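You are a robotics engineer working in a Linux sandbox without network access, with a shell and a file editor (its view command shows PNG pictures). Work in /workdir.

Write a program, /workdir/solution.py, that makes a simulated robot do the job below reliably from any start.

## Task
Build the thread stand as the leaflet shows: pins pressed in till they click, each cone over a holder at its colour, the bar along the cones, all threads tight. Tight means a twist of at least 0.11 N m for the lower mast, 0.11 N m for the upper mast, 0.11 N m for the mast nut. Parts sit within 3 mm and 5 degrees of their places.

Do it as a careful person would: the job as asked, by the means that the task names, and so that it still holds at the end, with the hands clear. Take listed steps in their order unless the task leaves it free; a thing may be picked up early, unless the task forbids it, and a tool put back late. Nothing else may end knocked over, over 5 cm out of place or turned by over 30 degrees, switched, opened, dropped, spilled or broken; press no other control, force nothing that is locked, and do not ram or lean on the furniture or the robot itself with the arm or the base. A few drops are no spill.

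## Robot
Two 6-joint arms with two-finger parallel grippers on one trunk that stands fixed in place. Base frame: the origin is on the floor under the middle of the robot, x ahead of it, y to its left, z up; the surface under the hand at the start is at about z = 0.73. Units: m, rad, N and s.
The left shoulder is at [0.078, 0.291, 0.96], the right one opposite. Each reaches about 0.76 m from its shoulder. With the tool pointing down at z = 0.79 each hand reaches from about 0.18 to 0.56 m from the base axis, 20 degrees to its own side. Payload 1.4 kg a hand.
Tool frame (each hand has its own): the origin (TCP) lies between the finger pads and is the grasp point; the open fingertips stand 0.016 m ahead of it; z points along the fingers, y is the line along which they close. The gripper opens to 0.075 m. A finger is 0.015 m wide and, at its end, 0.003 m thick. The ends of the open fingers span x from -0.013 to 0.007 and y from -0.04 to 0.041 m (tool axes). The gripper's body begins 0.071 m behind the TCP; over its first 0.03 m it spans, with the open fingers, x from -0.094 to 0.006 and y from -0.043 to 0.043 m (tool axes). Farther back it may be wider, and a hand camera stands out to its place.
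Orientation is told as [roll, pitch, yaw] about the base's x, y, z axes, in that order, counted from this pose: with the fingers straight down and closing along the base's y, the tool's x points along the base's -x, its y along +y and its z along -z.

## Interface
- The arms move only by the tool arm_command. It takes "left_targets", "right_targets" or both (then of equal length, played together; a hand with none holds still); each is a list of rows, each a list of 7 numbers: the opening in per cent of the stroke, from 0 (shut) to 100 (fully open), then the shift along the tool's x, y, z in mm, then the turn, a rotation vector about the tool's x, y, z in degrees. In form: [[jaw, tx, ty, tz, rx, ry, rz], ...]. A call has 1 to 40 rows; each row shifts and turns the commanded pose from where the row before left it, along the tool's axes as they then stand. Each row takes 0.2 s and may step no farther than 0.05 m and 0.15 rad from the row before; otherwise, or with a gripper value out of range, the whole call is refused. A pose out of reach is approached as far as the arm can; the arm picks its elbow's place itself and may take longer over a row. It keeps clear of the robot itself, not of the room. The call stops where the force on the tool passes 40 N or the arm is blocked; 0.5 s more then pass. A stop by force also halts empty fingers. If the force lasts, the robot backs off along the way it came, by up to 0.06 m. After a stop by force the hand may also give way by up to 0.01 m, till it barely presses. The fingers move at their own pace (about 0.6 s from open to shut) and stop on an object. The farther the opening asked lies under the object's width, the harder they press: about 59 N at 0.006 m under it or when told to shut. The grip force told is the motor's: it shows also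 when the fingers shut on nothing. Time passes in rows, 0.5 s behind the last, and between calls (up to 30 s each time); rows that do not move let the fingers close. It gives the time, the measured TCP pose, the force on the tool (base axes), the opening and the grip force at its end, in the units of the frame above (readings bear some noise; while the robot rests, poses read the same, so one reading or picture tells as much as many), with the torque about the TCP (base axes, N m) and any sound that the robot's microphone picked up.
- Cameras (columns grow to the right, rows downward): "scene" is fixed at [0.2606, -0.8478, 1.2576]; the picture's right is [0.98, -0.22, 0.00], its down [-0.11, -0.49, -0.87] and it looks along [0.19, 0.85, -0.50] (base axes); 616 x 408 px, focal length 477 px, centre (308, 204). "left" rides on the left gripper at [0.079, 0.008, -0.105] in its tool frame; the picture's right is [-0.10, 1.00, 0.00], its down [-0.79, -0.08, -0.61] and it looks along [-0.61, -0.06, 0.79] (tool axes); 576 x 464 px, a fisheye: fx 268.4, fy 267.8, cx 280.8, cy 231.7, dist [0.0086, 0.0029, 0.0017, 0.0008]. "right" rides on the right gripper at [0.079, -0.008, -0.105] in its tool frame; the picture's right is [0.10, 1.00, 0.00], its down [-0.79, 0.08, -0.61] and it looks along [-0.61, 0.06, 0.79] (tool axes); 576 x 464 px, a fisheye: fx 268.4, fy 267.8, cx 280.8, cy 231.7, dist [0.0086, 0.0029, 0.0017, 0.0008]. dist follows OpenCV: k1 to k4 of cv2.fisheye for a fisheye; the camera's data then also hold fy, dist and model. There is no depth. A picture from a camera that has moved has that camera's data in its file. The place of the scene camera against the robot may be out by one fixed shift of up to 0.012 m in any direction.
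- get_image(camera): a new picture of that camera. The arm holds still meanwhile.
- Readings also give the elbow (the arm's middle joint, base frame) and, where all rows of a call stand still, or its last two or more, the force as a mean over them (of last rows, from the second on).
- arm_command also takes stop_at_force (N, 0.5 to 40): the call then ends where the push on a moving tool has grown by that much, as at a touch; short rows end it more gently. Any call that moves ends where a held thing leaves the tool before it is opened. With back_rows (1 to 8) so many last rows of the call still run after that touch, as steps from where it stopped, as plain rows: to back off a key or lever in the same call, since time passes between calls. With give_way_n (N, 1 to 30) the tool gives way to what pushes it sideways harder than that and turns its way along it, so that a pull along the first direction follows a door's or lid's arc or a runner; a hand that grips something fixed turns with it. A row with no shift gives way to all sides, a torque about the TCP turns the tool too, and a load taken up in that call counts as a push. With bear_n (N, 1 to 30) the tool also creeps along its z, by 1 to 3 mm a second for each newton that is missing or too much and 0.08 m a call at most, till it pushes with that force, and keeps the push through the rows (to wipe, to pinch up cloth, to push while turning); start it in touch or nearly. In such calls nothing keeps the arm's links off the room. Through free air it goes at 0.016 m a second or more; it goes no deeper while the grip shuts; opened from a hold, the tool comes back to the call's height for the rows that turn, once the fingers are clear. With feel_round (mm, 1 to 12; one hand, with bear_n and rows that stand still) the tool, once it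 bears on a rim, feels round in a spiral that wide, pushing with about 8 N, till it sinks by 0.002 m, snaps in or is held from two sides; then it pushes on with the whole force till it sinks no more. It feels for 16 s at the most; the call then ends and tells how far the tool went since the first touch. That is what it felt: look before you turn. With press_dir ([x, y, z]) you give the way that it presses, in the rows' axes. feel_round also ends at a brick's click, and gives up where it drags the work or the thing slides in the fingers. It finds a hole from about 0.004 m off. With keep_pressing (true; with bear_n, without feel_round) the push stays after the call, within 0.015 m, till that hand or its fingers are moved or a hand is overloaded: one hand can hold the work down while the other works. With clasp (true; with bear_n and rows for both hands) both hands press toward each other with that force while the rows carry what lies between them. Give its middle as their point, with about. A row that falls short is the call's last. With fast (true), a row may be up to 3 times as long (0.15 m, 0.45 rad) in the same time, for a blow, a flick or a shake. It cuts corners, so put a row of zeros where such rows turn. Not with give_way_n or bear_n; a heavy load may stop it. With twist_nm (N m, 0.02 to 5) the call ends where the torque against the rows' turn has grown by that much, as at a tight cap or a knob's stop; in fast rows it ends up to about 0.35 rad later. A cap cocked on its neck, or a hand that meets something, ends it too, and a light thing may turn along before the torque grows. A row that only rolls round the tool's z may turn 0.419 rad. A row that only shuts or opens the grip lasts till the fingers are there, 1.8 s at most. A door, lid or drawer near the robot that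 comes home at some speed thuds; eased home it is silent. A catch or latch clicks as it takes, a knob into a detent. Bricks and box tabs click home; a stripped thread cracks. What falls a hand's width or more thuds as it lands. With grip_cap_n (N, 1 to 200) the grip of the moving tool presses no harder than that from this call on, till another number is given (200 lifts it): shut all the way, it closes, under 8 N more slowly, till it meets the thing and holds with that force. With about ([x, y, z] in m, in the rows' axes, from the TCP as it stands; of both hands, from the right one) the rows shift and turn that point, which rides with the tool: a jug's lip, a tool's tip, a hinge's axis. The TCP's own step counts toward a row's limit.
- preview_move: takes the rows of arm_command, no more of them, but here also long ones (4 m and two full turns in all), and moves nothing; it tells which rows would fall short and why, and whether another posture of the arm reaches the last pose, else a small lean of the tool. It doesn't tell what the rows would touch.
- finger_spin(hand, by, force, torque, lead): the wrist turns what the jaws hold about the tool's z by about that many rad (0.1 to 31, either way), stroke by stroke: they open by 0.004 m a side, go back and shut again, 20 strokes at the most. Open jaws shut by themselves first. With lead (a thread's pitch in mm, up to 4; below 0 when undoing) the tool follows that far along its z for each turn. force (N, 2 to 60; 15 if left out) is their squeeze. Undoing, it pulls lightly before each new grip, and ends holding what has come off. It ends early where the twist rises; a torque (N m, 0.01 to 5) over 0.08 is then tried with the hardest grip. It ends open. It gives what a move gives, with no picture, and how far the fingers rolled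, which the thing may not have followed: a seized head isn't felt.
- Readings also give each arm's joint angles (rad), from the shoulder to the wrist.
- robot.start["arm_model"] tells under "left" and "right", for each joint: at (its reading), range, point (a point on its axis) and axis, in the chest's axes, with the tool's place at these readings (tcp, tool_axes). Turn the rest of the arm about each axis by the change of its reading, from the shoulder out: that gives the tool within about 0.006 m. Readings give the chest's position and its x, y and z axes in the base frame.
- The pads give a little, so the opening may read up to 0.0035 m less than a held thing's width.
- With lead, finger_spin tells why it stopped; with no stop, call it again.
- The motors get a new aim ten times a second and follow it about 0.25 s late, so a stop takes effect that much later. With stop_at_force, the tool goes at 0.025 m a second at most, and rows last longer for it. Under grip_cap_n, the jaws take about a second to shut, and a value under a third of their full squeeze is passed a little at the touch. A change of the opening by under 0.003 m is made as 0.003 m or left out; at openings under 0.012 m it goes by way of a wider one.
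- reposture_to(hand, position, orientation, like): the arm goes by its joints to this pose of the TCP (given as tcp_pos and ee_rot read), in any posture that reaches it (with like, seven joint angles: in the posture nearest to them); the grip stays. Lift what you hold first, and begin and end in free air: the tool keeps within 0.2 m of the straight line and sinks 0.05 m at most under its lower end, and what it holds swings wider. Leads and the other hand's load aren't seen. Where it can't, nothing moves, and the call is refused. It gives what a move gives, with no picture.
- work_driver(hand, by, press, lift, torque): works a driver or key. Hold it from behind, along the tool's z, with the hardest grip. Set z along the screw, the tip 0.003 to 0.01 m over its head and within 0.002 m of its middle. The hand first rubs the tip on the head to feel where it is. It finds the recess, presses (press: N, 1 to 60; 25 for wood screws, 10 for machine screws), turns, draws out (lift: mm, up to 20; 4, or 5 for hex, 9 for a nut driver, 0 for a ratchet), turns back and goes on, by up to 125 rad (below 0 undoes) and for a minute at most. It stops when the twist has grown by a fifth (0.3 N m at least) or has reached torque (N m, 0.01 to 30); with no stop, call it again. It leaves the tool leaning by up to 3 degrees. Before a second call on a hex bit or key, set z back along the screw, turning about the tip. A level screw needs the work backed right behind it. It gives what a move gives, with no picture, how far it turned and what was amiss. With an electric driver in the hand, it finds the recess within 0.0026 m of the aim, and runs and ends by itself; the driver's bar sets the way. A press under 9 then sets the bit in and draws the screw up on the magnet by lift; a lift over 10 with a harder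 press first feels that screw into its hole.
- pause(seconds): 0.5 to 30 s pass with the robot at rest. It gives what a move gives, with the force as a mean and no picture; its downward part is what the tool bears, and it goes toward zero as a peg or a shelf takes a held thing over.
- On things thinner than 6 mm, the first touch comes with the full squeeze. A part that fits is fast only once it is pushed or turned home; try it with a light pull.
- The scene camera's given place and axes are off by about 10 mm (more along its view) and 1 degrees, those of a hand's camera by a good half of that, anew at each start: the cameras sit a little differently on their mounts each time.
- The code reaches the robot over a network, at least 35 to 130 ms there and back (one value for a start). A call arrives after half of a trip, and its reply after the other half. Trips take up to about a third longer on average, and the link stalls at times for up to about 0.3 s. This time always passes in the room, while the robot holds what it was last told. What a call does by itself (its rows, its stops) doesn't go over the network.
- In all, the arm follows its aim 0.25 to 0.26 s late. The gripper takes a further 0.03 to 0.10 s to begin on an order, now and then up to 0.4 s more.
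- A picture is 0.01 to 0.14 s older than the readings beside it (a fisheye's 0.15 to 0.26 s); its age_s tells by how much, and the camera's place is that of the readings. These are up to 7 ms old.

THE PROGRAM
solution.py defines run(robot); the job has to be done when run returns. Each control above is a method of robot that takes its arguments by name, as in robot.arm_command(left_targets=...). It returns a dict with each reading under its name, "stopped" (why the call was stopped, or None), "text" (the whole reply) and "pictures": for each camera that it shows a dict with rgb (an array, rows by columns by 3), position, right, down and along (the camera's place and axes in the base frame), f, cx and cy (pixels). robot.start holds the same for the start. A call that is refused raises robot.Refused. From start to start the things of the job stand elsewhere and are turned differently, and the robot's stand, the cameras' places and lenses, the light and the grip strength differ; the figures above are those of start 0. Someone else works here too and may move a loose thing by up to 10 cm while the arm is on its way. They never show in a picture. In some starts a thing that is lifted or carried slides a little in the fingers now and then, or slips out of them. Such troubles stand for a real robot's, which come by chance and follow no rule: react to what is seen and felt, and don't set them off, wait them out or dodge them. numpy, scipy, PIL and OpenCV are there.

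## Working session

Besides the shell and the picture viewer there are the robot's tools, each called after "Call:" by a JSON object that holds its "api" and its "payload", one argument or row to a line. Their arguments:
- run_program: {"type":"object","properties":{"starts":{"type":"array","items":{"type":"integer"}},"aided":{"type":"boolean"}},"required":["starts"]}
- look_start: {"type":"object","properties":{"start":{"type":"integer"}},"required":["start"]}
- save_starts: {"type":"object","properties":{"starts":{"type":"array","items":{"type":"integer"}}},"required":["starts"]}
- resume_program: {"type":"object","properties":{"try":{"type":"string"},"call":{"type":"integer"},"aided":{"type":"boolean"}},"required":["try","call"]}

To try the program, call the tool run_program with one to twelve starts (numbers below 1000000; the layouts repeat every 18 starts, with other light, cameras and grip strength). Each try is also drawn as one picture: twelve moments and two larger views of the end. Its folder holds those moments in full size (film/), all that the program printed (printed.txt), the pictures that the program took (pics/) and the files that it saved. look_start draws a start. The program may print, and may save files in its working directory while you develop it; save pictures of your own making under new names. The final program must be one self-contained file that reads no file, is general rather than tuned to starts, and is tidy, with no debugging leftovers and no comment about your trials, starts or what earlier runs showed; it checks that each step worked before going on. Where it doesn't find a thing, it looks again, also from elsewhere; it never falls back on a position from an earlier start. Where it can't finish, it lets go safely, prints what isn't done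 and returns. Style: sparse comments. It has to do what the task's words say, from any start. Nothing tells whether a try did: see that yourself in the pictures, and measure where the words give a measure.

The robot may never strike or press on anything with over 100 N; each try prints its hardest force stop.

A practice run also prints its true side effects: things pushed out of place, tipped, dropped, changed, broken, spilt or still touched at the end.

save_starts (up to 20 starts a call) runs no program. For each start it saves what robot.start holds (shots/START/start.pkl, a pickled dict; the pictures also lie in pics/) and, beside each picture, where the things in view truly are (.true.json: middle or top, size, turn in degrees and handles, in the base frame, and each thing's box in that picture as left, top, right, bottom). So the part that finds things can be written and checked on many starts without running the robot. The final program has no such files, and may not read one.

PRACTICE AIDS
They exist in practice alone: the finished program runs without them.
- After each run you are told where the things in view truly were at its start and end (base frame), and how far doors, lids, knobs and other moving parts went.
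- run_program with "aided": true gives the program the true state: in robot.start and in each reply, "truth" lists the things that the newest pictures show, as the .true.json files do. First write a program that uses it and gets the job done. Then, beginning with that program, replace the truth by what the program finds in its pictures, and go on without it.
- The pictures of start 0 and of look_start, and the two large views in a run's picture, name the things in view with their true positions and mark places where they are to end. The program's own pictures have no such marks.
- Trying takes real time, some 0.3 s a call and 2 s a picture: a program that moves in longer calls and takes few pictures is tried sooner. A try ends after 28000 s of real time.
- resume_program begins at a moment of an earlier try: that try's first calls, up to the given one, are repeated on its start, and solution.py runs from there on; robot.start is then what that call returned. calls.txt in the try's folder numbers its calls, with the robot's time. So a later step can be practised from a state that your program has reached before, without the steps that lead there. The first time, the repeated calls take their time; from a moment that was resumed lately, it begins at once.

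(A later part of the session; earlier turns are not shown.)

```bash
cd /workdir; wc -l src/* dev/*.py; ls runs | tail
```

```text
   162 src/10_geometry.py
   217 src/20_shapes.py
   224 src/30_vision.py
   113 src/35_finding.py
   295 src/40_arm.py
    86 src/50_plan.py
   265 src/60_job.py
   218 src/70_handle.py
   112 src/75_haul.py
   294 src/80_build.py
   127 dev/aid.py
     6 dev/build.py
    23 dev/e1.py
    13 dev/e10.py
    36 dev/e11.py
     3 dev/e12.py
    13 dev/e13.py
    19 dev/e14.py
     4 dev/e15.py
    19 dev/e2.py
    53 dev/e3.py
    17 dev/e4.py
    28 dev/e5.py
    11 dev/e6.py
    19 dev/e7.py
    28 dev/e8.py
    21 dev/e9.py
     4 dev/ed.py
    21 dev/exp1.py
    28 dev/exp2.py
    24 dev/exp3.py
    46 dev/kin.py
    47 dev/kin2.py
    34 dev/lay.py
    55 dev/lib0.py
    13 dev/mont.py
    15 dev/off.py
    12 dev/show.py
     8 dev/t1.py
    12 dev/t10.py
    41 dev/t11.py
    17 dev/t12.py
    14 dev/t13.py
    14 dev/t14.py
    14 dev/t15.py
     9 dev/t16.py
    12 dev/t17.py
    14 dev/t18.py
    17 dev/t19.py
    42 dev/t2.py
    17 dev/t20.py
    14 dev/t21.py
    27 dev/t22.py
    30 dev/t23.py
    10 dev/t24.py
    20 dev/t25.py
     9 dev/t26.py
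    36 dev/t3.py
    25 dev/t4.py
    42 dev/t5.py
    13 dev/t6.py
    18 dev/t7.py
    30 dev/t8.py
    30 dev/t9.py
   100 dev/vis.py
  3360 total
026_start19
026_start20
026_start21
026_start22
026_start25
026_start26
026_start29
026_start35
027_start36
027_start41
```

```bash
cd /workdir; cat src/10_geometry.py src/20_shapes.py
```

```text
"""Builds the thread stand: pins, masts, holders, cones, guide bar and nut."""
import itertools
import math
from collections import namedtuple

import cv2
import numpy as np
from numpy.linalg import norm
from scipy.sparse.csgraph import dijkstra
from scipy.spatial.transform import Rotation as Rot

TABLE = 0.73
DOWN = np.diag([-1.0, 1.0, -1.0])
UP = np.array([0.0, 0.0, 1.0])
LEVEL = np.array([1.0, 1.0, 0.0])
DEG = math.pi / 180


class Trouble(Exception):
    """A step did not work."""


# ---------------------------------------------------------------- geometry

def unit(v):
    return np.asarray(v, float) / max(norm(v), 1e-12)


def wrap(angle, period=2 * math.pi):
    return (angle + period / 2) % period - period / 2


def rotv(v):
    return cv2.Rodrigues(np.asarray(v, float))[0]


def pose(R=np.eye(3), p=(0, 0, 0)):
    T = np.eye(4)
    T[:3, :3], T[:3, 3] = R, p
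    return T


def shift(x, y, z):
    return pose(p=(x, y, z))


def flat(x, y, yaw=0.0, z=TABLE):
    return pose(rotv([0, 0, yaw]), (x, y, z))


def raised(T, dz):
    return shift(0, 0, dz) @ T


def inv(T):
    return pose(T[:3, :3].T, -T[:3, :3].T @ T[:3, 3])


def tf(T, X):
    return np.asarray(X) @ T[:3, :3].T + T[:3, 3]


def twist(x):
    return pose(rotv(x[3:]), x[:3])


def untwist(T):
    return np.r_[T[:3, 3], Rot.from_matrix(T[:3, :3]).as_rotvec()]


def skew(p):
    return np.array([[0, -p[2], p[1]], [p[2], 0, -p[0]], [-p[1], p[0], 0]])


def adjoint(T):
    R = T[:3, :3]
    return np.block([[R, skew(T[:3, 3]) @ R], [np.zeros((3, 3)), R]])


def yaw_of(T):
    return math.atan2(T[1, 0], T[0, 0])


def lean_of(T):
    return math.acos(np.clip(T[2, 2], -1, 1))


def spread(*sigmas):
    return np.diag(np.square(sigmas))


def level_spread(T, slack, height, lean, turn):
    """The covariance of a pose that is free mainly along the table, in its own axes."""
    A = np.kron(np.eye(2), T[:3, :3].T)
    return A @ spread(slack, slack, height, lean, lean, turn) @ A.T


def rested(T, like):
    """The pose T at the height and lean of another."""
    turn = yaw_of(T @ inv(like))
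    return pose(rotv([0, 0, turn]) @ like[:3, :3], (T[0, 3], T[1, 3], like[2, 3]))


def tool_pose(p, heading, tilt):
    """The fingers point down, lean by tilt towards heading, and close level."""
    return pose(rotv([0, 0, heading]) @ rotv([0, -tilt, 0]) @ DOWN, p)


class Kinematics:
    """One arm's joints as the robot's model gives them."""

    def __init__(self, model, chest):
        pick = [0, 1, 3, 4, 5, 6]
        self.q0, self.limit = np.array(model["at"])[pick], np.array(model["range"])[pick]
        self.point = np.array(model["point"])[pick] + chest
        self.axis = np.array([unit(a) for a in np.array(model["axis"])[pick]])
        self.skews = np.array([skew(a) for a in self.axis])
        self.tool = pose(Rot.from_matrix(np.array(model["tool_axes"]).T).as_matrix(), model["tcp"] + chest)
        self.ref = np.array([0, 0, 1, 1, 1, 0]) * math.pi / 2
        T, P, A = self.chain(self.ref)
        self.foot = P[0]
        self.shoulder = np.array([P[1, 0] - P[0, 0], P[1, 2]])
        self.upper, self.fore = (P[2] - P[1])[[0, 2]], (P[3] - P[2])[[0, 2]]
        self.drop = P[3, 2] - P[4, 2]
        self.wrist = tf(inv(T), [P[5, 0], P[5, 1], P[4, 2]])
        self.sign = np.sign([A[0, 2], A[1, 1], A[2, 1], A[3, 1], A[4, 0], -A[5, 2]])

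    def chain(self, q):
        """Tool pose, joint points and joint axes, for one posture or many."""
        angle = (np.asarray(q) - self.q0)[..., None, None]
        R = np.eye(3) + np.sin(angle) * self.skews + (1 - np.cos(angle)) * (self.skews @ self.skews)
        links = np.zeros(R.shape[:-2] + (4, 4))
        links[..., :3, :3], links[..., 3, 3] = R, 1
        links[..., :3, 3] = self.point - (R @ self.point[..., None])[..., 0]
        for j in range(1, 6):
            links[..., j, :, :] = links[..., j - 1, :, :] @ links[..., j, :, :]
        R = links[..., :3, :3]
        points = (R @ self.point[..., None])[..., 0] + links[..., :3, 3]
        return links[..., 5, :, :] @ self.tool, points, (R @ self.axis[..., None])[..., 0]

    def fk(self, q):
        return self.chain(q)[0]

    def ik(self, T, margin=0.0):
        w = tf(T, self.wrist)
        az = math.atan2(w[1] - self.foot[1], w[0] - self.foot[0])
        R = rotv([0, 0, -az]) @ T[:3, :3]
        pitch = math.atan2(-R[0, 2], -R[2, 2])
        R = rotv([0, -pitch, 0]) @ R
        side, roll = math.atan2(R[1, 2], -R[2, 2]), math.atan2(R[0, 1], -R[0, 0])
        span = np.array([math.hypot(*(w - self.foot)[:2]) + self.drop * math.sin(pitch),
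                         w[2] + self.drop * math.cos(pitch)]) - self.shoulder
        a, b, c = math.hypot(*self.upper), math.hypot(*self.fore), math.hypot(*span)
        if not 0.1 < c < (a + b) * math.cos(2 * margin):
            return None
        lean = math.atan2(*span)
        up = lean - math.acos((a * a + c * c - b * b) / (2 * a * c)) - math.atan2(*self.upper)
        fore = lean + math.acos((b * b + c * c - a * a) / (2 * b * c)) - math.atan2(*self.fore)
        q = self.ref + self.sign * [az, up, fore - up, pitch - fore, side, roll]
        return q if np.all((q > self.limit[:, 0] + margin) & (q < self.limit[:, 1] - margin)) else None


# ---------------------------------------------------------------- the parts
# An edge sample is a row: point, tangent, and the colour step from the right to the left of the tangent
# as a camera sees it (zero where it may be any step).

DARK, LIGHT, ANY = (-1, -1, -1), (1, 1, 1), (0, 0, 0)
COLOURS = ("brown", "blue", "black", "red")
LABEL_STEP = {"brown": (0.1, -0.5, -0.8), "blue": (-0.7, -0.1, 0.7), "black": DARK, "red": (0.3, -0.7, -0.65)}
PLATE, BOSS, MAST_JOINT, MAST_TOP, AXIS_Y = 0.019, 0.027, 0.137, 0.227, 0.007
STATIONS = (-0.145, -0.065, 0.065, 0.145)


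def line(a, b, pitch, step=ANY):
    a, b = np.array(a, float), np.array(b, float)
    n = max(2, int(norm(b - a) / pitch))
    return np.c_[a + (np.arange(n)[:, None] + 0.5) / n * (b - a), np.tile(np.r_[unit(b - a), step], (n, 1))]


def ring(centre, r, n, step=ANY):
    a = (np.arange(n) + 0.5) * 2 * math.pi / n
    out = np.c_[np.cos(a), np.sin(a), 0 * a]
    return np.c_[centre + r * out, np.cross(UP, out), np.tile(step, (n, 1))]


def corners(x0, x1, y0, y1, z):
    return np.array([(x0, y0, z), (x1, y0, z), (x1, y1, z), (x0, y1, z)])


class Lathe:
    """A turned part, given by its outline as (radius, height) in mm, and the bore in its top."""

    def __init__(self, outline, step=ANY, bore=0.0, rims=()):
        self.outline, self.step, self.bore, self.rims = np.array(outline) / 1000, step, bore / 1000, rims
        self.radius, self.height = self.outline.max(0)
        spans = [(a, b) for a, b in zip(self.outline, self.outline[1:]) if b[1] - a[1] > 0.002]
        self.solids, self.slices, balls = [], [], []
        for a, b in spans:
            cuts = np.linspace(a, b, int((b[1] - a[1]) / 0.03) + 2)
            for lo, hi in zip(cuts, cuts[1:]):
                self.solids.append((0, 0, 0, 0, max(lo[0], hi[0]), lo[1], hi[1]))
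                self.slices.append(np.vstack([ring((0, 0, z), r, 12)[:, :3] for r, z in (lo, hi)]))
            for r, z in np.linspace(a, b, int((b[1] - a[1]) / 0.012) + 2):
                rim = ring((0, 0, z), r - 0.004, 8)[:, :3] if r > 0.005 else [(0, 0, z)]
                balls += [(*p[:2], np.clip(z, 0.004, self.height - 0.004), 0.004) for p in rim]
        self.balls, self.core = np.array(balls), np.outer([0.3, 0.45, 0.6], self.height * UP)

    def radius_at(self, z):
        return float(np.interp(z, self.outline[:, 1], self.outline[:, 0]))

    def hides(self, X, eye):
        along = np.geomspace(0.0015, 0.12, 20)[:, None, None]
        P = X + along * (eye - X) / norm(eye - X, axis=1, keepdims=True)
        r = np.interp(P[..., 2], self.outline[:, 1], self.outline[:, 0], left=0, right=0)
        return (np.hypot(P[..., 0], P[..., 1]) < r - 0.0002).any(0)

    def edges(self, eye):
        rho, phi = math.hypot(eye[0], eye[1]), math.atan2(eye[1], eye[0])
        found = []
        for (r0, z0), (r1, z1) in zip(self.outline, self.outline[1:]):
            if z1 - z0 < 0.004:
                continue
            c = (r0 + (r1 - r0) / (z1 - z0) * (eye[2] - z0)) / max(rho, 1e-6)
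            for side in (1, -1) if abs(c) < 0.98 else ():
                a = phi + side * math.acos(c)
                ends = [(r * math.cos(a), r * math.sin(a), z) for r, z in ((r0, z0), (r1, z1))]
                found.append(line(*ends[::side], 0.003, self.step))
        for r, z in np.array(self.rims).reshape(-1, 2) / 1000:
            found.append(ring((0, 0, z), r, int(np.clip(r * 2000, 12, 36))))
        if self.bore and eye[2] > self.height + 0.1 * rho:
            found.append(ring((0, 0, self.height), self.bore, 16, DARK))
        E = np.vstack(found)
        return E[~self.hides(E[:, :3], eye)]


class Block:
    """A box that stands on its frame's origin."""

    def __init__(self, length, width, low, high):
        self.x, self.y, self.low, self.height = length / 2, width / 2, low, high
        self.radius = math.hypot(self.x, self.y)
        self.solids = [(0, 0, self.x, self.y, 0, 0, high)]
        cuts = np.linspace(-self.x, self.x, int(length / 0.04) + 2)
        self.slices = [np.vstack([corners(a, b, -self.y, self.y, z) for z in (low, high)])
                       for a, b in zip(cuts, cuts[1:])]
        r, self.core = high / 2, np.array([(share * self.x, 0, 0.7 * high) for share in (-0.7, -0.1, 0.1, 0.7)])
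        self.balls = np.array([(x, y, r, r) for x in np.linspace(r - self.x, self.x - r, int(length / 0.015))
                               for y in (r - self.y, self.y - r)])

    def sides(self, eye):
        """The four top edges, and whether the side face under each is in view."""
        top = corners(-self.x, self.x, -self.y, self.y, self.height)
        seen = (eye[1] < -self.y, eye[0] > self.x, eye[1] > self.y, eye[0] < -self.x)
        return zip(top, np.roll(top, -1, 0), seen)


class Tinted(Block):
    """A yellow or wooden block, with holes along its top."""

    def __init__(self, length, width, height, holes=()):
        super().__init__(length, width, 0, height)
        self.holes = holes

    def edges(self, eye):
        step, found = (0.5, 0.2, -0.8), []
        for a, b, seen in self.sides(eye):
            if eye[2] > self.height:
                found.append(line(a, b, 0.006, LIGHT if seen else step))
            elif seen:
                found.append(line(b, a, 0.006, step))
            if seen:
                found.append(line(a * (1, 1, 0), b * (1, 1, 0), 0.006, step))
        if eye[2] > self.height + 0.02:
            found += [ring((x, 0, self.height), r, 10, DARK) for x, r in self.holes]
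        return np.vstack(found)


class Base(Block):
    def __init__(self):
        super().__init__(0.39, 0.11, 0.004, PLATE)
        self.solids += [(0, AXIS_Y, 0, 0, 0.013, 0, BOSS), (0, AXIS_Y, 0, 0, 0.004, 0, BOSS + 0.012)]
        self.order, self.filled = None, set()

    def edges(self, eye):
        found = [line(a, b, 0.007, LIGHT if seen else DARK) for a, b, seen in self.sides(eye)]
        for k, x in enumerate(STATIONS):
            if k not in self.filled:
                found.append(ring((x, AXIS_Y, PLATE), 0.004, 12, DARK))
            label = corners(x - 0.025, x + 0.025, -0.051, -0.033, PLATE)
            step = LABEL_STEP[self.order[k]] if self.order else ANY
            found += [line(a, b, 0.004, step) for a, b in zip(label, np.roll(label, -1, 0))]
        return np.vstack(found)


PIN = Lathe([(3.2, 0), (3.9, 0.8), (3.9, 79.2), (3.2, 80)], rims=[(3.6, 0.4), (3.6, 79.6)])
LOWER = Lathe([(8.6, 0), (8.6, 110), (4, 110.1), (4, 122)], rims=[(8.6, 0), (8.4, 110), (3.7, 122)])
UPPER = Lathe([(8.6, 0), (8.6, 90), (4, 90.1), (4, 116)], rims=[(8.6, 0), (8.4, 90), (3.7, 116)])
HOLDER = Lathe([(22, 0), (21.5, 8), (15.5, 37)], LIGHT, bore=4.6, rims=[(22, 0), (15.5, 37)])
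CONE = Lathe([(26, 0), (26, 8), (28.8, 9), (20.5, 93), (12.7, 99), (12, 110)], bore=9.5,
             rims=[(26, 0), (28.8, 9), (20.5, 93), (12.7, 99), (12, 110)])
NUT = Lathe([(13.7, 0), (13.7, 22)], DARK, rims=[(13.7, 0), (13.5, 22)])
BAR = Tinted(0.316, 0.018, 0.012, [(0, 0.0045)] + [(x, 0.0028) for x in STATIONS])
PIN_RACK = Tinted(0.18, 0.044, 0.028)
MAST_RACK = Tinted(0.11, 0.05, 0.014)

FAST = (PIN, LOWER, UPPER)
THREADED = {LOWER: 0.004, UPPER: 0.004, NUT: 0.008}
PITCH, TWIST = 0.00125, 0.28

# How a part is held: the grasp's height and its way back from the middle, the opening to come with, the width held.
Hold = namedtuple("Hold", "height back gape across")
HOLDS = {PIN: Hold(0.066, 0, 0.026, 0.008), LOWER: Hold(0.095, 0, 0.04, 0.018), UPPER: Hold(0.075, 0, 0.04, 0.018),
         HOLDER: Hold(0.023, 0, 0.066, 0.041), CONE: Hold(0.082, 0, 0.072, 0.046), NUT: Hold(0.0185, 0, 0.05, 0.028),
         BAR: Hold(0.0195, 0.04, 0.042, 0.018)}

# What is on the table: name, shape, paint, number.
Kind = namedtuple("Kind", "name shape paint count")
KINDS = {kind.name: kind for kind in [
    *(Kind(f"{colour} thread cone", CONE, colour, 1) for colour in COLOURS),
    Kind("thread guide bar", BAR, "yellow", 1), Kind("pin block", PIN_RACK, "wood", 1),
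    Kind("peg board", MAST_RACK, "wood", 1), Kind("lower mast", LOWER, "dark", 1),
    Kind("upper mast", UPPER, "steel", 1), Kind("spool pin", PIN, "steel", 4),
    Kind("cone holder", HOLDER, "cream", 4), Kind("mast nut", NUT, "dark", 1)]}
MAST_SLOTS = ("peg board", (-0.03, 0.03), 0.016)
SLOTS = {PIN: ("pin block", (-0.066, -0.022, 0.022, 0.066), 0.006), LOWER: MAST_SLOTS, UPPER: MAST_SLOTS}


class Thing:
    """Something at the pose T; seat is its pose in the base's frame once it is part of the stand."""

    def __init__(self, name, shape, T):
        self.name, self.shape, self.T = name, shape, T
        self.seat = None

    @property
    def p(self):
        return self.T[:3, 3]


class Solids:
    """Distances from points to a set of things."""

    def __init__(self, things):
        rows = [(inv(t.T), s) for t in things for s in t.shape.solids]
        self.frames = np.array([T[:3] for T, _ in rows])
        self.size = np.array([s for _, s in rows], float)

    def distance(self, X):
        P = (X @ self.frames[:, :, :3].reshape(-1, 3).T).reshape(X.shape[:-1] + (-1, 3)) + self.frames[:, :, 3]
        cx, cy, hx, hy, r, z0, z1 = self.size.T
        dx, dy = np.abs(P[..., 0] - cx) - hx, np.abs(P[..., 1] - cy) - hy
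        side = np.hypot(np.maximum(dx, 0), np.maximum(dy, 0)) + np.minimum(np.maximum(dx, dy), 0) - r
        cap = np.maximum(z0 - P[..., 2], P[..., 2] - z1)
        return (np.hypot(np.maximum(side, 0), np.maximum(cap, 0)) + np.minimum(np.maximum(side, cap), 0)).min(-1)


# The finger in slices from its tip back: z, front x, back x, thickness.
FINGER = np.array([(16, 7, 2, 2.5), (8, 7, -7, 4.5), (0, 7, -13, 6), (-10, 7, -20, 8), (-25, 7, -33, 14),
                   (-40, 7, -52, 21), (-52, 7, -94, 25), (-71, 7, -94, 25)]) / 1000


def finger_slices(width):
    cuts = [[corners(back, front, side * width / 2, side * (width / 2 + thick), z)
             for z, front, back, thick in FINGER] for side in (1, -1)]
    body = [np.vstack([corners(-0.094, 0.008, y, y + 0.03, z) for z in (-0.062, -0.13)])
            for y in (-0.06, -0.03, 0, 0.03)]
    return [np.vstack(pair) for side in cuts for pair in zip(side, side[1:])] + body


def hand_balls(width, camera):
    fingers = [(3, 13.5, 2.5), (3, 7, 3), (-4, 6, 3), (3, -2, 4), (-9, -3, 4), (1, -14, 5), (-16, -14, 5),
               (-1, -28, 8), (-26, -28, 8), (-5, -45, 12), (-27, -45, 12), (-50, -49, 12),
               (-6, -63, 13), (-32, -63, 13), (-57, -63, 13), (-82, -63, 13)]
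    balls = [(x, side * (width * 500 + r), z, r) for x, z, r in fingers for side in (1, -1)]
    balls += [(x, y, -87, 17) for x in (-9, -44, -79) for y in (-30, 0, 30)]
    balls += [(-44, 0, -125, 42), (-44, 0, -165, 45), (20, 0, -122, 12), (50, 0, -118, 12)]
    return np.vstack([np.array(balls) / 1000, np.r_[tf(camera, (0, 0, -0.01)), 0.022]])
```

```bash
cd /workdir; cat src/30_vision.py src/35_finding.py
```

```text
# ---------------------------------------------------------------- seeing

class View:
    """A hand camera's picture; T is where the camera is held to be."""

    def __init__(self, picture):
        self.rgb = picture["rgb"]
        self.f, self.c = np.array([picture["f"], picture["fy"]]), np.array([picture["cx"], picture["cy"]])
        self.k = picture["dist"]
        axes = np.array([picture["right"], picture["down"], picture["along"]]).T
        self.T = pose(Rot.from_matrix(axes).as_matrix(), picture["position"])
        rows, cols = np.indices(self.rgb.shape[:2])
        self.inside = np.hypot(cols - self.c[0], rows - self.c[1]) < 280
        self.inside[:3] = self.inside[-3:] = self.inside[:, :3] = self.inside[:, -3:] = False
        gain = 170 / max(np.percentile(self.rgb[self.inside], 90), 30)
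        self.img = cv2.GaussianBlur(self.rgb.astype(np.float32) * np.float32(gain), (0, 0), 0.6)
        self.covers, self.slopes, self.tinted = [], {}, None

    def pixels(self, X):
        r = np.hypot(X[..., 0], X[..., 1]) + 1e-12
        t = np.arctan2(r, X[..., 2])
        bent = t * (1 + np.polyval(np.r_[self.k[::-1], 0], np.minimum(t * t, 2.0)))
        return X[..., :2] * (bent / r)[..., None] * self.f + self.c

    def project(self, X):
        return self.pixels(tf(inv(self.T), X))

    def rays(self, uv):
        m = (np.asarray(uv, float) - self.c) / self.f
        bent = t = norm(m, axis=-1, keepdims=True) + 1e-12
        for _ in range(4):
            t = bent / (1 + np.polyval(np.r_[self.k[::-1], 0], t * t))
        return np.concatenate([m / bent * np.sin(t), np.cos(t)], -1) @ self.T[:3, :3].T

    @staticmethod
    def sample(image, uv, how=cv2.INTER_LINEAR):
        grid = uv.astype(np.float32).reshape(-1, uv.shape[-2], 2)
        return cv2.remap(image, grid, None, how).reshape(uv.shape[:-1] + image.shape[2:])

    def cover(self, owner, T, slices):
        """Notes what a thing hides of the picture."""
        for X in slices:
            X = tf(inv(self.T) @ T, X)
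            uv = self.pixels(X)
            if X[:, 2].min() > -0.02 and np.ptp(uv, axis=0).max() < 500:
                hull = cv2.convexHull(np.round(uv).astype(np.int32))
                self.covers.append((norm(X.mean(0)) if owner != "hand" else norm(X, axis=1).min(), owner, hull))
        self.covers.sort(key=lambda c: -c[0])

    def depth(self, but=()):
        out = np.full(self.inside.shape, 9.0, np.float32)
        for distance, owner, hull in self.covers:
            if owner not in but:
                cv2.fillConvexPoly(out, hull, distance)
        return np.where(self.inside, cv2.erode(out, np.ones((5, 5), np.uint8)), 0).astype(np.float32)

    def tints(self):
        """Each pixel's colour against that of the bare table."""
        if self.tinted is None:
            L = np.log(self.img + 4)
            F = np.dstack([L.mean(-1), L[..., 0] - L[..., 2], L[..., 1] - (L[..., 0] + L[..., 2]) / 2])
            uv = np.moveaxis(np.indices(F.shape[:2])[::-1], 0, -1)
            place = (uv - self.c) / 280
            basis = np.dstack([np.ones(F.shape[:2]), place, (place ** 2).sum(-1)])
            rays = self.rays(uv[::4, ::4])
            X = self.T[:3, 3] + rays * (self.T[2, 3] - TABLE) / np.maximum(-rays[..., 2:], 1e-3)
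            bare = (np.abs(X[..., 0] - 0.5) < 0.17) & (np.abs(X[..., 1]) < 0.46) & (self.depth()[::4, ::4] > 1)
            A, S = basis[::4, ::4][bare], F[::4, ::4][bare]
            model = np.zeros((4, 3))
            model[0] = np.median(S if len(S) > 50 else F[self.inside], 0)
            for width in (3, 2, 1.5, 1) if len(S) > 50 else ():
                w = A / (1 + np.square((S - A @ model) / (0.1, 0.03, 0.02) / width).sum(1, keepdims=True)) ** 2
                model = np.linalg.solve(w.T @ A + np.diag([0, 2, 2, 2]), w.T @ S)
            self.tinted = (F - basis @ model).astype(np.float32)
        return self.tinted

    def forget(self):
        self.slopes, self.tinted = {}, None

    def slope(self, blur):
        if blur not in self.slopes:
            soft = cv2.GaussianBlur(self.img, (0, 0), blur)
            self.slopes[blur] = [cv2.Sobel(soft, cv2.CV_32F, *d, ksize=1) * (0.6 + 0.7 * blur)
                                 for d in ((1, 0), (0, 1))]
        return self.slopes[blur]


class Sight:
    """A shape's edges as one view should show them; the shape lies at offset in the frame T."""

    def __init__(self, view, depth, shape, T, offset=np.eye(4)):
        self.view = view
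        C = inv(view.T) @ T
        E = shape.edges(inv(C @ offset)[:3, 3])
        E = np.c_[tf(offset, E[:, :3]), E[:, 3:6] @ offset[:3, :3].T, E[:, 6:]]
        X = tf(C, E[:, :3])
        uv = view.pixels(X)
        free = view.sample(depth, uv, cv2.INTER_NEAREST) > norm(X, axis=1)
        self.share = free.mean()
        self.E, X, self.uv = E[free], X[free], uv[free]
        tangent = view.pixels(X + 1e-4 * self.E[:, 3:6] @ C[:3, :3].T) - self.uv
        self.tangent = tangent / (norm(tangent, axis=1, keepdims=True) + 1e-12)
        self.normal = self.tangent[:, ::-1] * (1, -1)
        D = np.stack([(view.pixels(X + 1e-5 * C[:3, k]) - self.uv) / 1e-5 for k in range(3)], -1)
        self.flow = np.concatenate([D, np.cross(self.E[:, None, :3], D)], -1)
        self.J = np.einsum("nk,nkj->nj", self.normal, self.flow)
        self.signed = self.E[:, 6:].any(1)
        self.step = (self.E[:, 6:] / (norm(self.E[:, 6:], axis=1, keepdims=True) + 1e-9)).astype(np.float32)

    def strength(self, G):
        return np.where(self.signed, np.maximum((G * self.step).sum(-1), 0), norm(G, axis=-1))

    def scores(self, moves, blur):
        """How well the picture bears out each small move of the shape."""
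        uv = self.uv + (moves @ self.flow.reshape(-1, 6).T).reshape(len(moves), -1, 2)
        gx, gy = (self.view.sample(g, uv) for g in self.view.slope(blur))
        n = self.normal.astype(np.float32)
        across = self.strength(gx * n[:, :1] + gy * n[:, 1:])
        along = norm(gx * n[:, 1:] - gy * n[:, :1], axis=-1)
        s = np.maximum(across - 0.7 * along, 0)
        return (s / (s + 12)).sum(1)

    def offsets(self, reach):
        """The way to the likeliest edge along each normal, in pixels, and its weight."""
        s = np.arange(-reach - 1, reach + 1.01, 0.5)
        P = sum(self.view.sample(self.view.img, self.uv + s[:, None, None] * self.normal + k * self.tangent)
                for k in (-1, 0, 1)) / 3
        S, s = self.strength(P[2:] - P[:-2]), s[1:-1]
        peaks = np.where((S[1:-1] >= S[:-2]) & (S[1:-1] > S[2:]), S[1:-1], 0)
        k = (np.minimum(peaks, 30) * np.exp(-0.5 * (s[1:-1, None] / (0.6 * reach)) ** 2)).argmax(0) + 1
        i = np.arange(len(k))
        a, b, c = S[k - 1, i], S[k, i], S[k + 1, i]
        return s[k] + 0.25 * np.clip((a - c) / (a - 2 * b + c - 1e-9), -1, 1), np.clip((peaks[k - 1, i] - 3) / 9, 0, 1)


class Fit:
    """The pose of joined things that best explains some views, from a guess T (covariance in its own axes)."""

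    def __init__(self, views, things, T, cov, search=True):
        self.pieces = [(v, v.depth([t]), t.shape, inv(things[0].T) @ t.T) for v in views for t in things]
        self.guess, self.prior = T, np.linalg.inv(cov)
        self.T, self.info, self.score, self.count, self.share = T, np.zeros((6, 6)), 0.0, 0, 0.0
        starts = self.search(cov) if search else [T]
        results = [self.refine(start) for start in starts]
        if results:
            _, self.T, self.info, self.score, self.count, self.share = max(results, key=lambda r: r[0])

    def sights(self, T):
        sights = [Sight(view, depth, shape, T, offset) for view, depth, shape, offset in self.pieces]
        return [s for s in sights if len(s.E) > 5]

    def search(self, cov):
        rng = np.random.default_rng(0)
        sights = self.sights(self.guess)
        if not sights:
            return []
        root = np.linalg.cholesky(cov)
        flow = np.vstack([s.J for s in sights]) @ root
        size, axes = np.linalg.eigh(flow.T @ flow / len(flow))
        size = np.sqrt(np.maximum(size, 1e-9))
        draws = rng.normal(size=(int(np.clip(150 * np.prod(np.maximum(size / 1.5, 1)), 200, 2500)), 6)) * 1.2
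        grain = float(np.clip(np.prod(np.maximum(4 * size, 1.5)) ** (1 / 6) / 2, 1, 3))
        for blur in (round(grain), 1, 1):
            value = sum(s.scores(draws @ axes.T @ root.T, blur) for s in sights) - 0.5 * (draws ** 2).sum(1)
            best = []
            for k in np.argsort(-value)[:200]:
                if all(norm((draws[k] - other) * size) > 2.0 for other in best):
                    best.append(draws[k])
                if len(best) == 5:
                    break
            jitter = rng.normal(size=(60, 6)) * np.minimum(0.8 * blur / size, 0.5) * (np.arange(60) > 0)[:, None]
            draws = np.vstack([b + jitter for b in best])
        return [self.guess @ twist(root @ axes @ b) for b in best[:3]]

    def refine(self, T):
        info, score, count, share, merit = np.zeros((6, 6)), 0.0, 0, 0.0, -np.inf
        for reach in (4, 3, 2, 2):
            sights = self.sights(T)
            if not sights:
                break
            J = np.vstack([s.J for s in sights])
            offset, weight = np.hstack([s.offsets(reach) for s in sights])
            off, move, sigma = untwist(inv(self.guess) @ T), np.zeros(6), 0.25 * reach
            for _ in range(4):
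                w = weight / (1 + ((offset - J @ move) / sigma) ** 2) ** 2 / (2 * sigma) ** 2
                info = J.T @ (w[:, None] * J)
                move = np.linalg.solve(info + self.prior, J.T @ (w * offset) - self.prior @ off)
            T = T @ twist(move)
            hits = (weight * np.exp(-0.5 * ((offset - J @ move) / 0.7) ** 2)).sum()
            score, count, share = hits / len(J), len(J), max(s.share for s in sights)
            merit = hits - 0.3 * count - 0.5 * (off + move) @ self.prior @ (off + move)
        return merit, T, info, score, count, share

    @property
    def cov(self):
        return np.linalg.inv(self.info + self.prior)


def camera_doubt(view, T, metres, radians):
    """What the doubt about a camera's pose means for a thing at T, in that thing's axes."""
    A = adjoint(inv(T) @ view.T)
    return A @ spread(*[metres] * 3, *[radians] * 3) @ A.T


def fingertips(views):
    """The two open fingertips in a camera's picture, from pictures with changing backgrounds."""
    grey = np.percentile([v.img.mean(-1) for v in views], 75, axis=0).astype(np.float32)
    cx, cy = views[0].c.astype(int)
    dark = np.percentile(grey[cy + 40:cy + 90, cx - 130:cx + 130], 15)
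    light = np.percentile(grey[cy - 100:cy - 70, cx - 100:cx + 100], 40)
    fine = cv2.resize(grey, None, fx=4, fy=4, interpolation=cv2.INTER_CUBIC)
    tips = []
    for x0, x1 in ((cx - 125, cx), (cx + 10, cx + 135)):
        window = fine[4 * (cy - 70):4 * (cy + 30), 4 * x0:4 * x1]
        level = (dark + light) / 2
        for _ in range(2):
            _, parts = cv2.connectedComponents((window < level).astype(np.uint8))
            rows, cols = np.nonzero(parts == np.bincount(np.r_[0, parts[-1][parts[-1] > 0]]).argmax())
            top, middle = rows.min(), cols[rows < rows.min() + 12].mean()
            level = (dark + np.median(window[max(top - 24, 0):top + 1, max(int(middle) - 20, 0):int(middle) + 20])) / 2
        tips.append((x0 + (middle - 1.5) / 4, cy - 70 + (top - 2) / 4))
    return np.array(tips)




# ---------------------------------------------------------------- finding things
# A paint is a tint against the bare table (lightness, red over blue, green over both, as logarithms) and its scatter.

PAINTS = {"table": ((0, 0, 0), (0.1, 0.02, 0.012)), "plate": ((-0.47, -0.07, 0.02), (0.12, 0.025, 0.015)),
          "cream": ((0.15, 0.09, 0.005), (0.2, 0.022, 0.015)), "wood": ((-0.5, 0.46, 0.07), (0.25, 0.06, 0.02)),
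          "yellow": ((-0.3, 1.25, 0.42), (0.3, 0.3, 0.12)), "steel": ((-0.32, 0.02, 0.005), (0.1, 0.03, 0.015)),
          "dark": ((-1.2, 0.015, 0), (0.28, 0.04, 0.025)), "black": ((-1.85, -0.02, 0), (0.3, 0.07, 0.04)),
          "brown": ((-1.5, 0.6, -0.01), (0.3, 0.1, 0.04)), "blue": ((-1.0, -0.62, 0.01), (0.35, 0.1, 0.04)),
          "red": ((-1.5, 1.04, -0.57), (0.35, 0.15, 0.08))}
CELL = 0.004
CELLS = np.moveaxis(np.mgrid[0.12:0.82:CELL, -0.68:0.68:CELL], 0, -1)


def likeness(tints, paint):
    mean, scatter = np.float32(PAINTS[paint])
    return 1 / (1 + (np.square((tints - mean) / scatter).sum(-1) / 8) ** 2)


def evidence(views, X, paint, against="table", but=()):
    """For points: 1 where all views show this paint there, -1 where they show the other. Also how many views told."""
    total, count = np.zeros(X.shape[:-1]), np.zeros(X.shape[:-1])
    for view in views:
        uv = view.project(X)
        free = view.sample(view.depth(but), uv, cv2.INTER_NEAREST) > norm(X - view.T[:3, 3], axis=-1)
        tints = view.sample(view.tints(), uv)
        total += free * (likeness(tints, paint) - (likeness(tints, against) if against else 0))
        count += free
    return total / (count + 0.5), count


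def cells_at(z):
    return np.dstack([CELLS, np.full(CELLS.shape[:2], TABLE + z)])


def bare_table(views):
    """How surely each cell was seen to be bare table."""
    bare = [evidence([view], cells_at(0), "table", None)[0] for view in views]
    return np.float32(np.minimum(np.sum(bare, 0), 1))


def sweep(views, bare, paint, outline, z, yaws=(0.0,), allowed=True):
    """Places on the table where a flat cut through a thing, at the height z, would explain the colours seen."""
    seen = evidence(views, cells_at(z), paint)[0].astype(np.float32)
    filled, half = np.maximum(seen, 0) ** 2, int(norm(outline, axis=1).max() / CELL) + 10
    near = np.moveaxis(np.mgrid[-half:half + 1, -half:half + 1], 0, -1) * CELL
    sides = np.roll(outline, -1, 0) - outline
    normals = sides[:, ::-1] * (1, -1) / norm(sides, axis=1, keepdims=True)

    def outside(P):
        return (P @ normals.T - (outline * normals).sum(1)).max(-1)

    def mean(image, mask):
        return cv2.filter2D(image, -1, np.float32(mask / mask.sum()), borderType=cv2.BORDER_CONSTANT)

    scores = []
    for yaw in yaws:
        gap = outside(near @ rotv([0, 0, yaw])[:2, :2])
        score = mean(seen, gap < max(-0.002, gap.min() + 0.0025)) - 1.5 * mean(filled, (gap > 0.005) & (gap < 0.016))
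        scores.append(score * np.minimum(2.5 * mean(bare, (gap > 0.008) & (gap < 0.035)), 1))
    best, turn = np.where(allowed, np.max(scores, 0), -1), np.argmax(scores, 0)
    while best.max() > 0.15:
        cell = np.unravel_index(best.argmax(), best.shape)
        p, yaw = CELLS[cell], yaws[turn[cell]]
        for _ in range(2):
            own = outside((CELLS - p) @ rotv([0, 0, yaw])[:2, :2]) < 0.006
            weight = filled[own] + 1e-9
            p = np.average(CELLS[own], 0, weight)
            (xx, xy), (_, yy) = np.cov(CELLS[own].T, aweights=weight)
            yaw += wrap(math.atan2(2 * xy, xx - yy) / 2 - yaw, math.pi) * (len(yaws) > 1)
        yield float(best[cell]), flat(*p, yaw)
        best[outside((CELLS - CELLS[cell]) @ rotv([0, 0, yaw])[:2, :2]) < 0.02] = -1


def standing(views, bare, shape, paint, allowed=True, foot=0.0):
    if isinstance(shape, Lathe):
        z, yaws = 0.45 * shape.height, (0.0,)
        outline = ring((0, 0, 0), shape.radius_at(z), 12)
    else:
        z, yaws = shape.height - 0.004 * (paint != "plate"), np.arange(45) * 4 * DEG
        outline = corners(-shape.x, shape.x, -shape.y, shape.y, 0)
    for score, T in sweep(views, bare, paint, outline[:, :2], foot + z, yaws, allowed):
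        yield score, raised(T, foot)


def confirm(views, thing, slack):
    """Fits a thing's edges in the views that show most of it. Gives the mean score and the pose."""
    sizes = [(len(s.E) * s.share / norm(v.T[:3, 3] - thing.p), k) for k, v in enumerate(views)
             for s in [Sight(v, v.depth([thing]), thing.shape, thing.T)] if s.share > 0.4]
    best = [views[k] for _, k in sorted(sizes, reverse=True)[:3]]
    if not best:
        return 0.0, thing.T
    turn = slack / max(norm(thing.shape.balls[:, :3] @ thing.T[:2, :3].T, axis=1).max(), 0.05)
    T = Fit(best, [thing], thing.T, level_spread(thing.T, slack, 0.0005, 0.002, turn)).T
    cov = level_spread(T, 0.001, 0.0005, 0.002, 0.005)
    return float(np.mean([Fit([v], [thing], T, cov + camera_doubt(v, T, 0.001, 0.002), False).score for v in best])), T


def label_order(sightings):
    """The colours of the base's labels, from views of it and its pose in each."""
    cost = np.zeros((4, 4))
    for view, T in sightings:
        depth = view.depth()
        for k, x in enumerate(STATIONS):
            X = tf(T, np.mgrid[x - 0.022:x + 0.0221:0.002, -0.048:-0.0359:0.002, PLATE:1].reshape(3, -1).T)
            uv = view.project(X)
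            if np.all(view.sample(depth, uv, cv2.INTER_NEAREST) > norm(X - view.T[:3, 3], axis=1) - 0.04):
                tints = view.sample(view.tints(), uv)
                hue = tints[tints[:, 0] < np.median(tints[:, 0])].mean(0)[1:]
                cost[k] += [norm((hue - 0.7 * np.array(PAINTS[c][0][1:])) * (1, 2)) for c in COLOURS]
        view.forget()
    return tuple(COLOURS[c] for c in min(itertools.permutations(range(4)), key=lambda order: cost[range(4), order].sum()))
```

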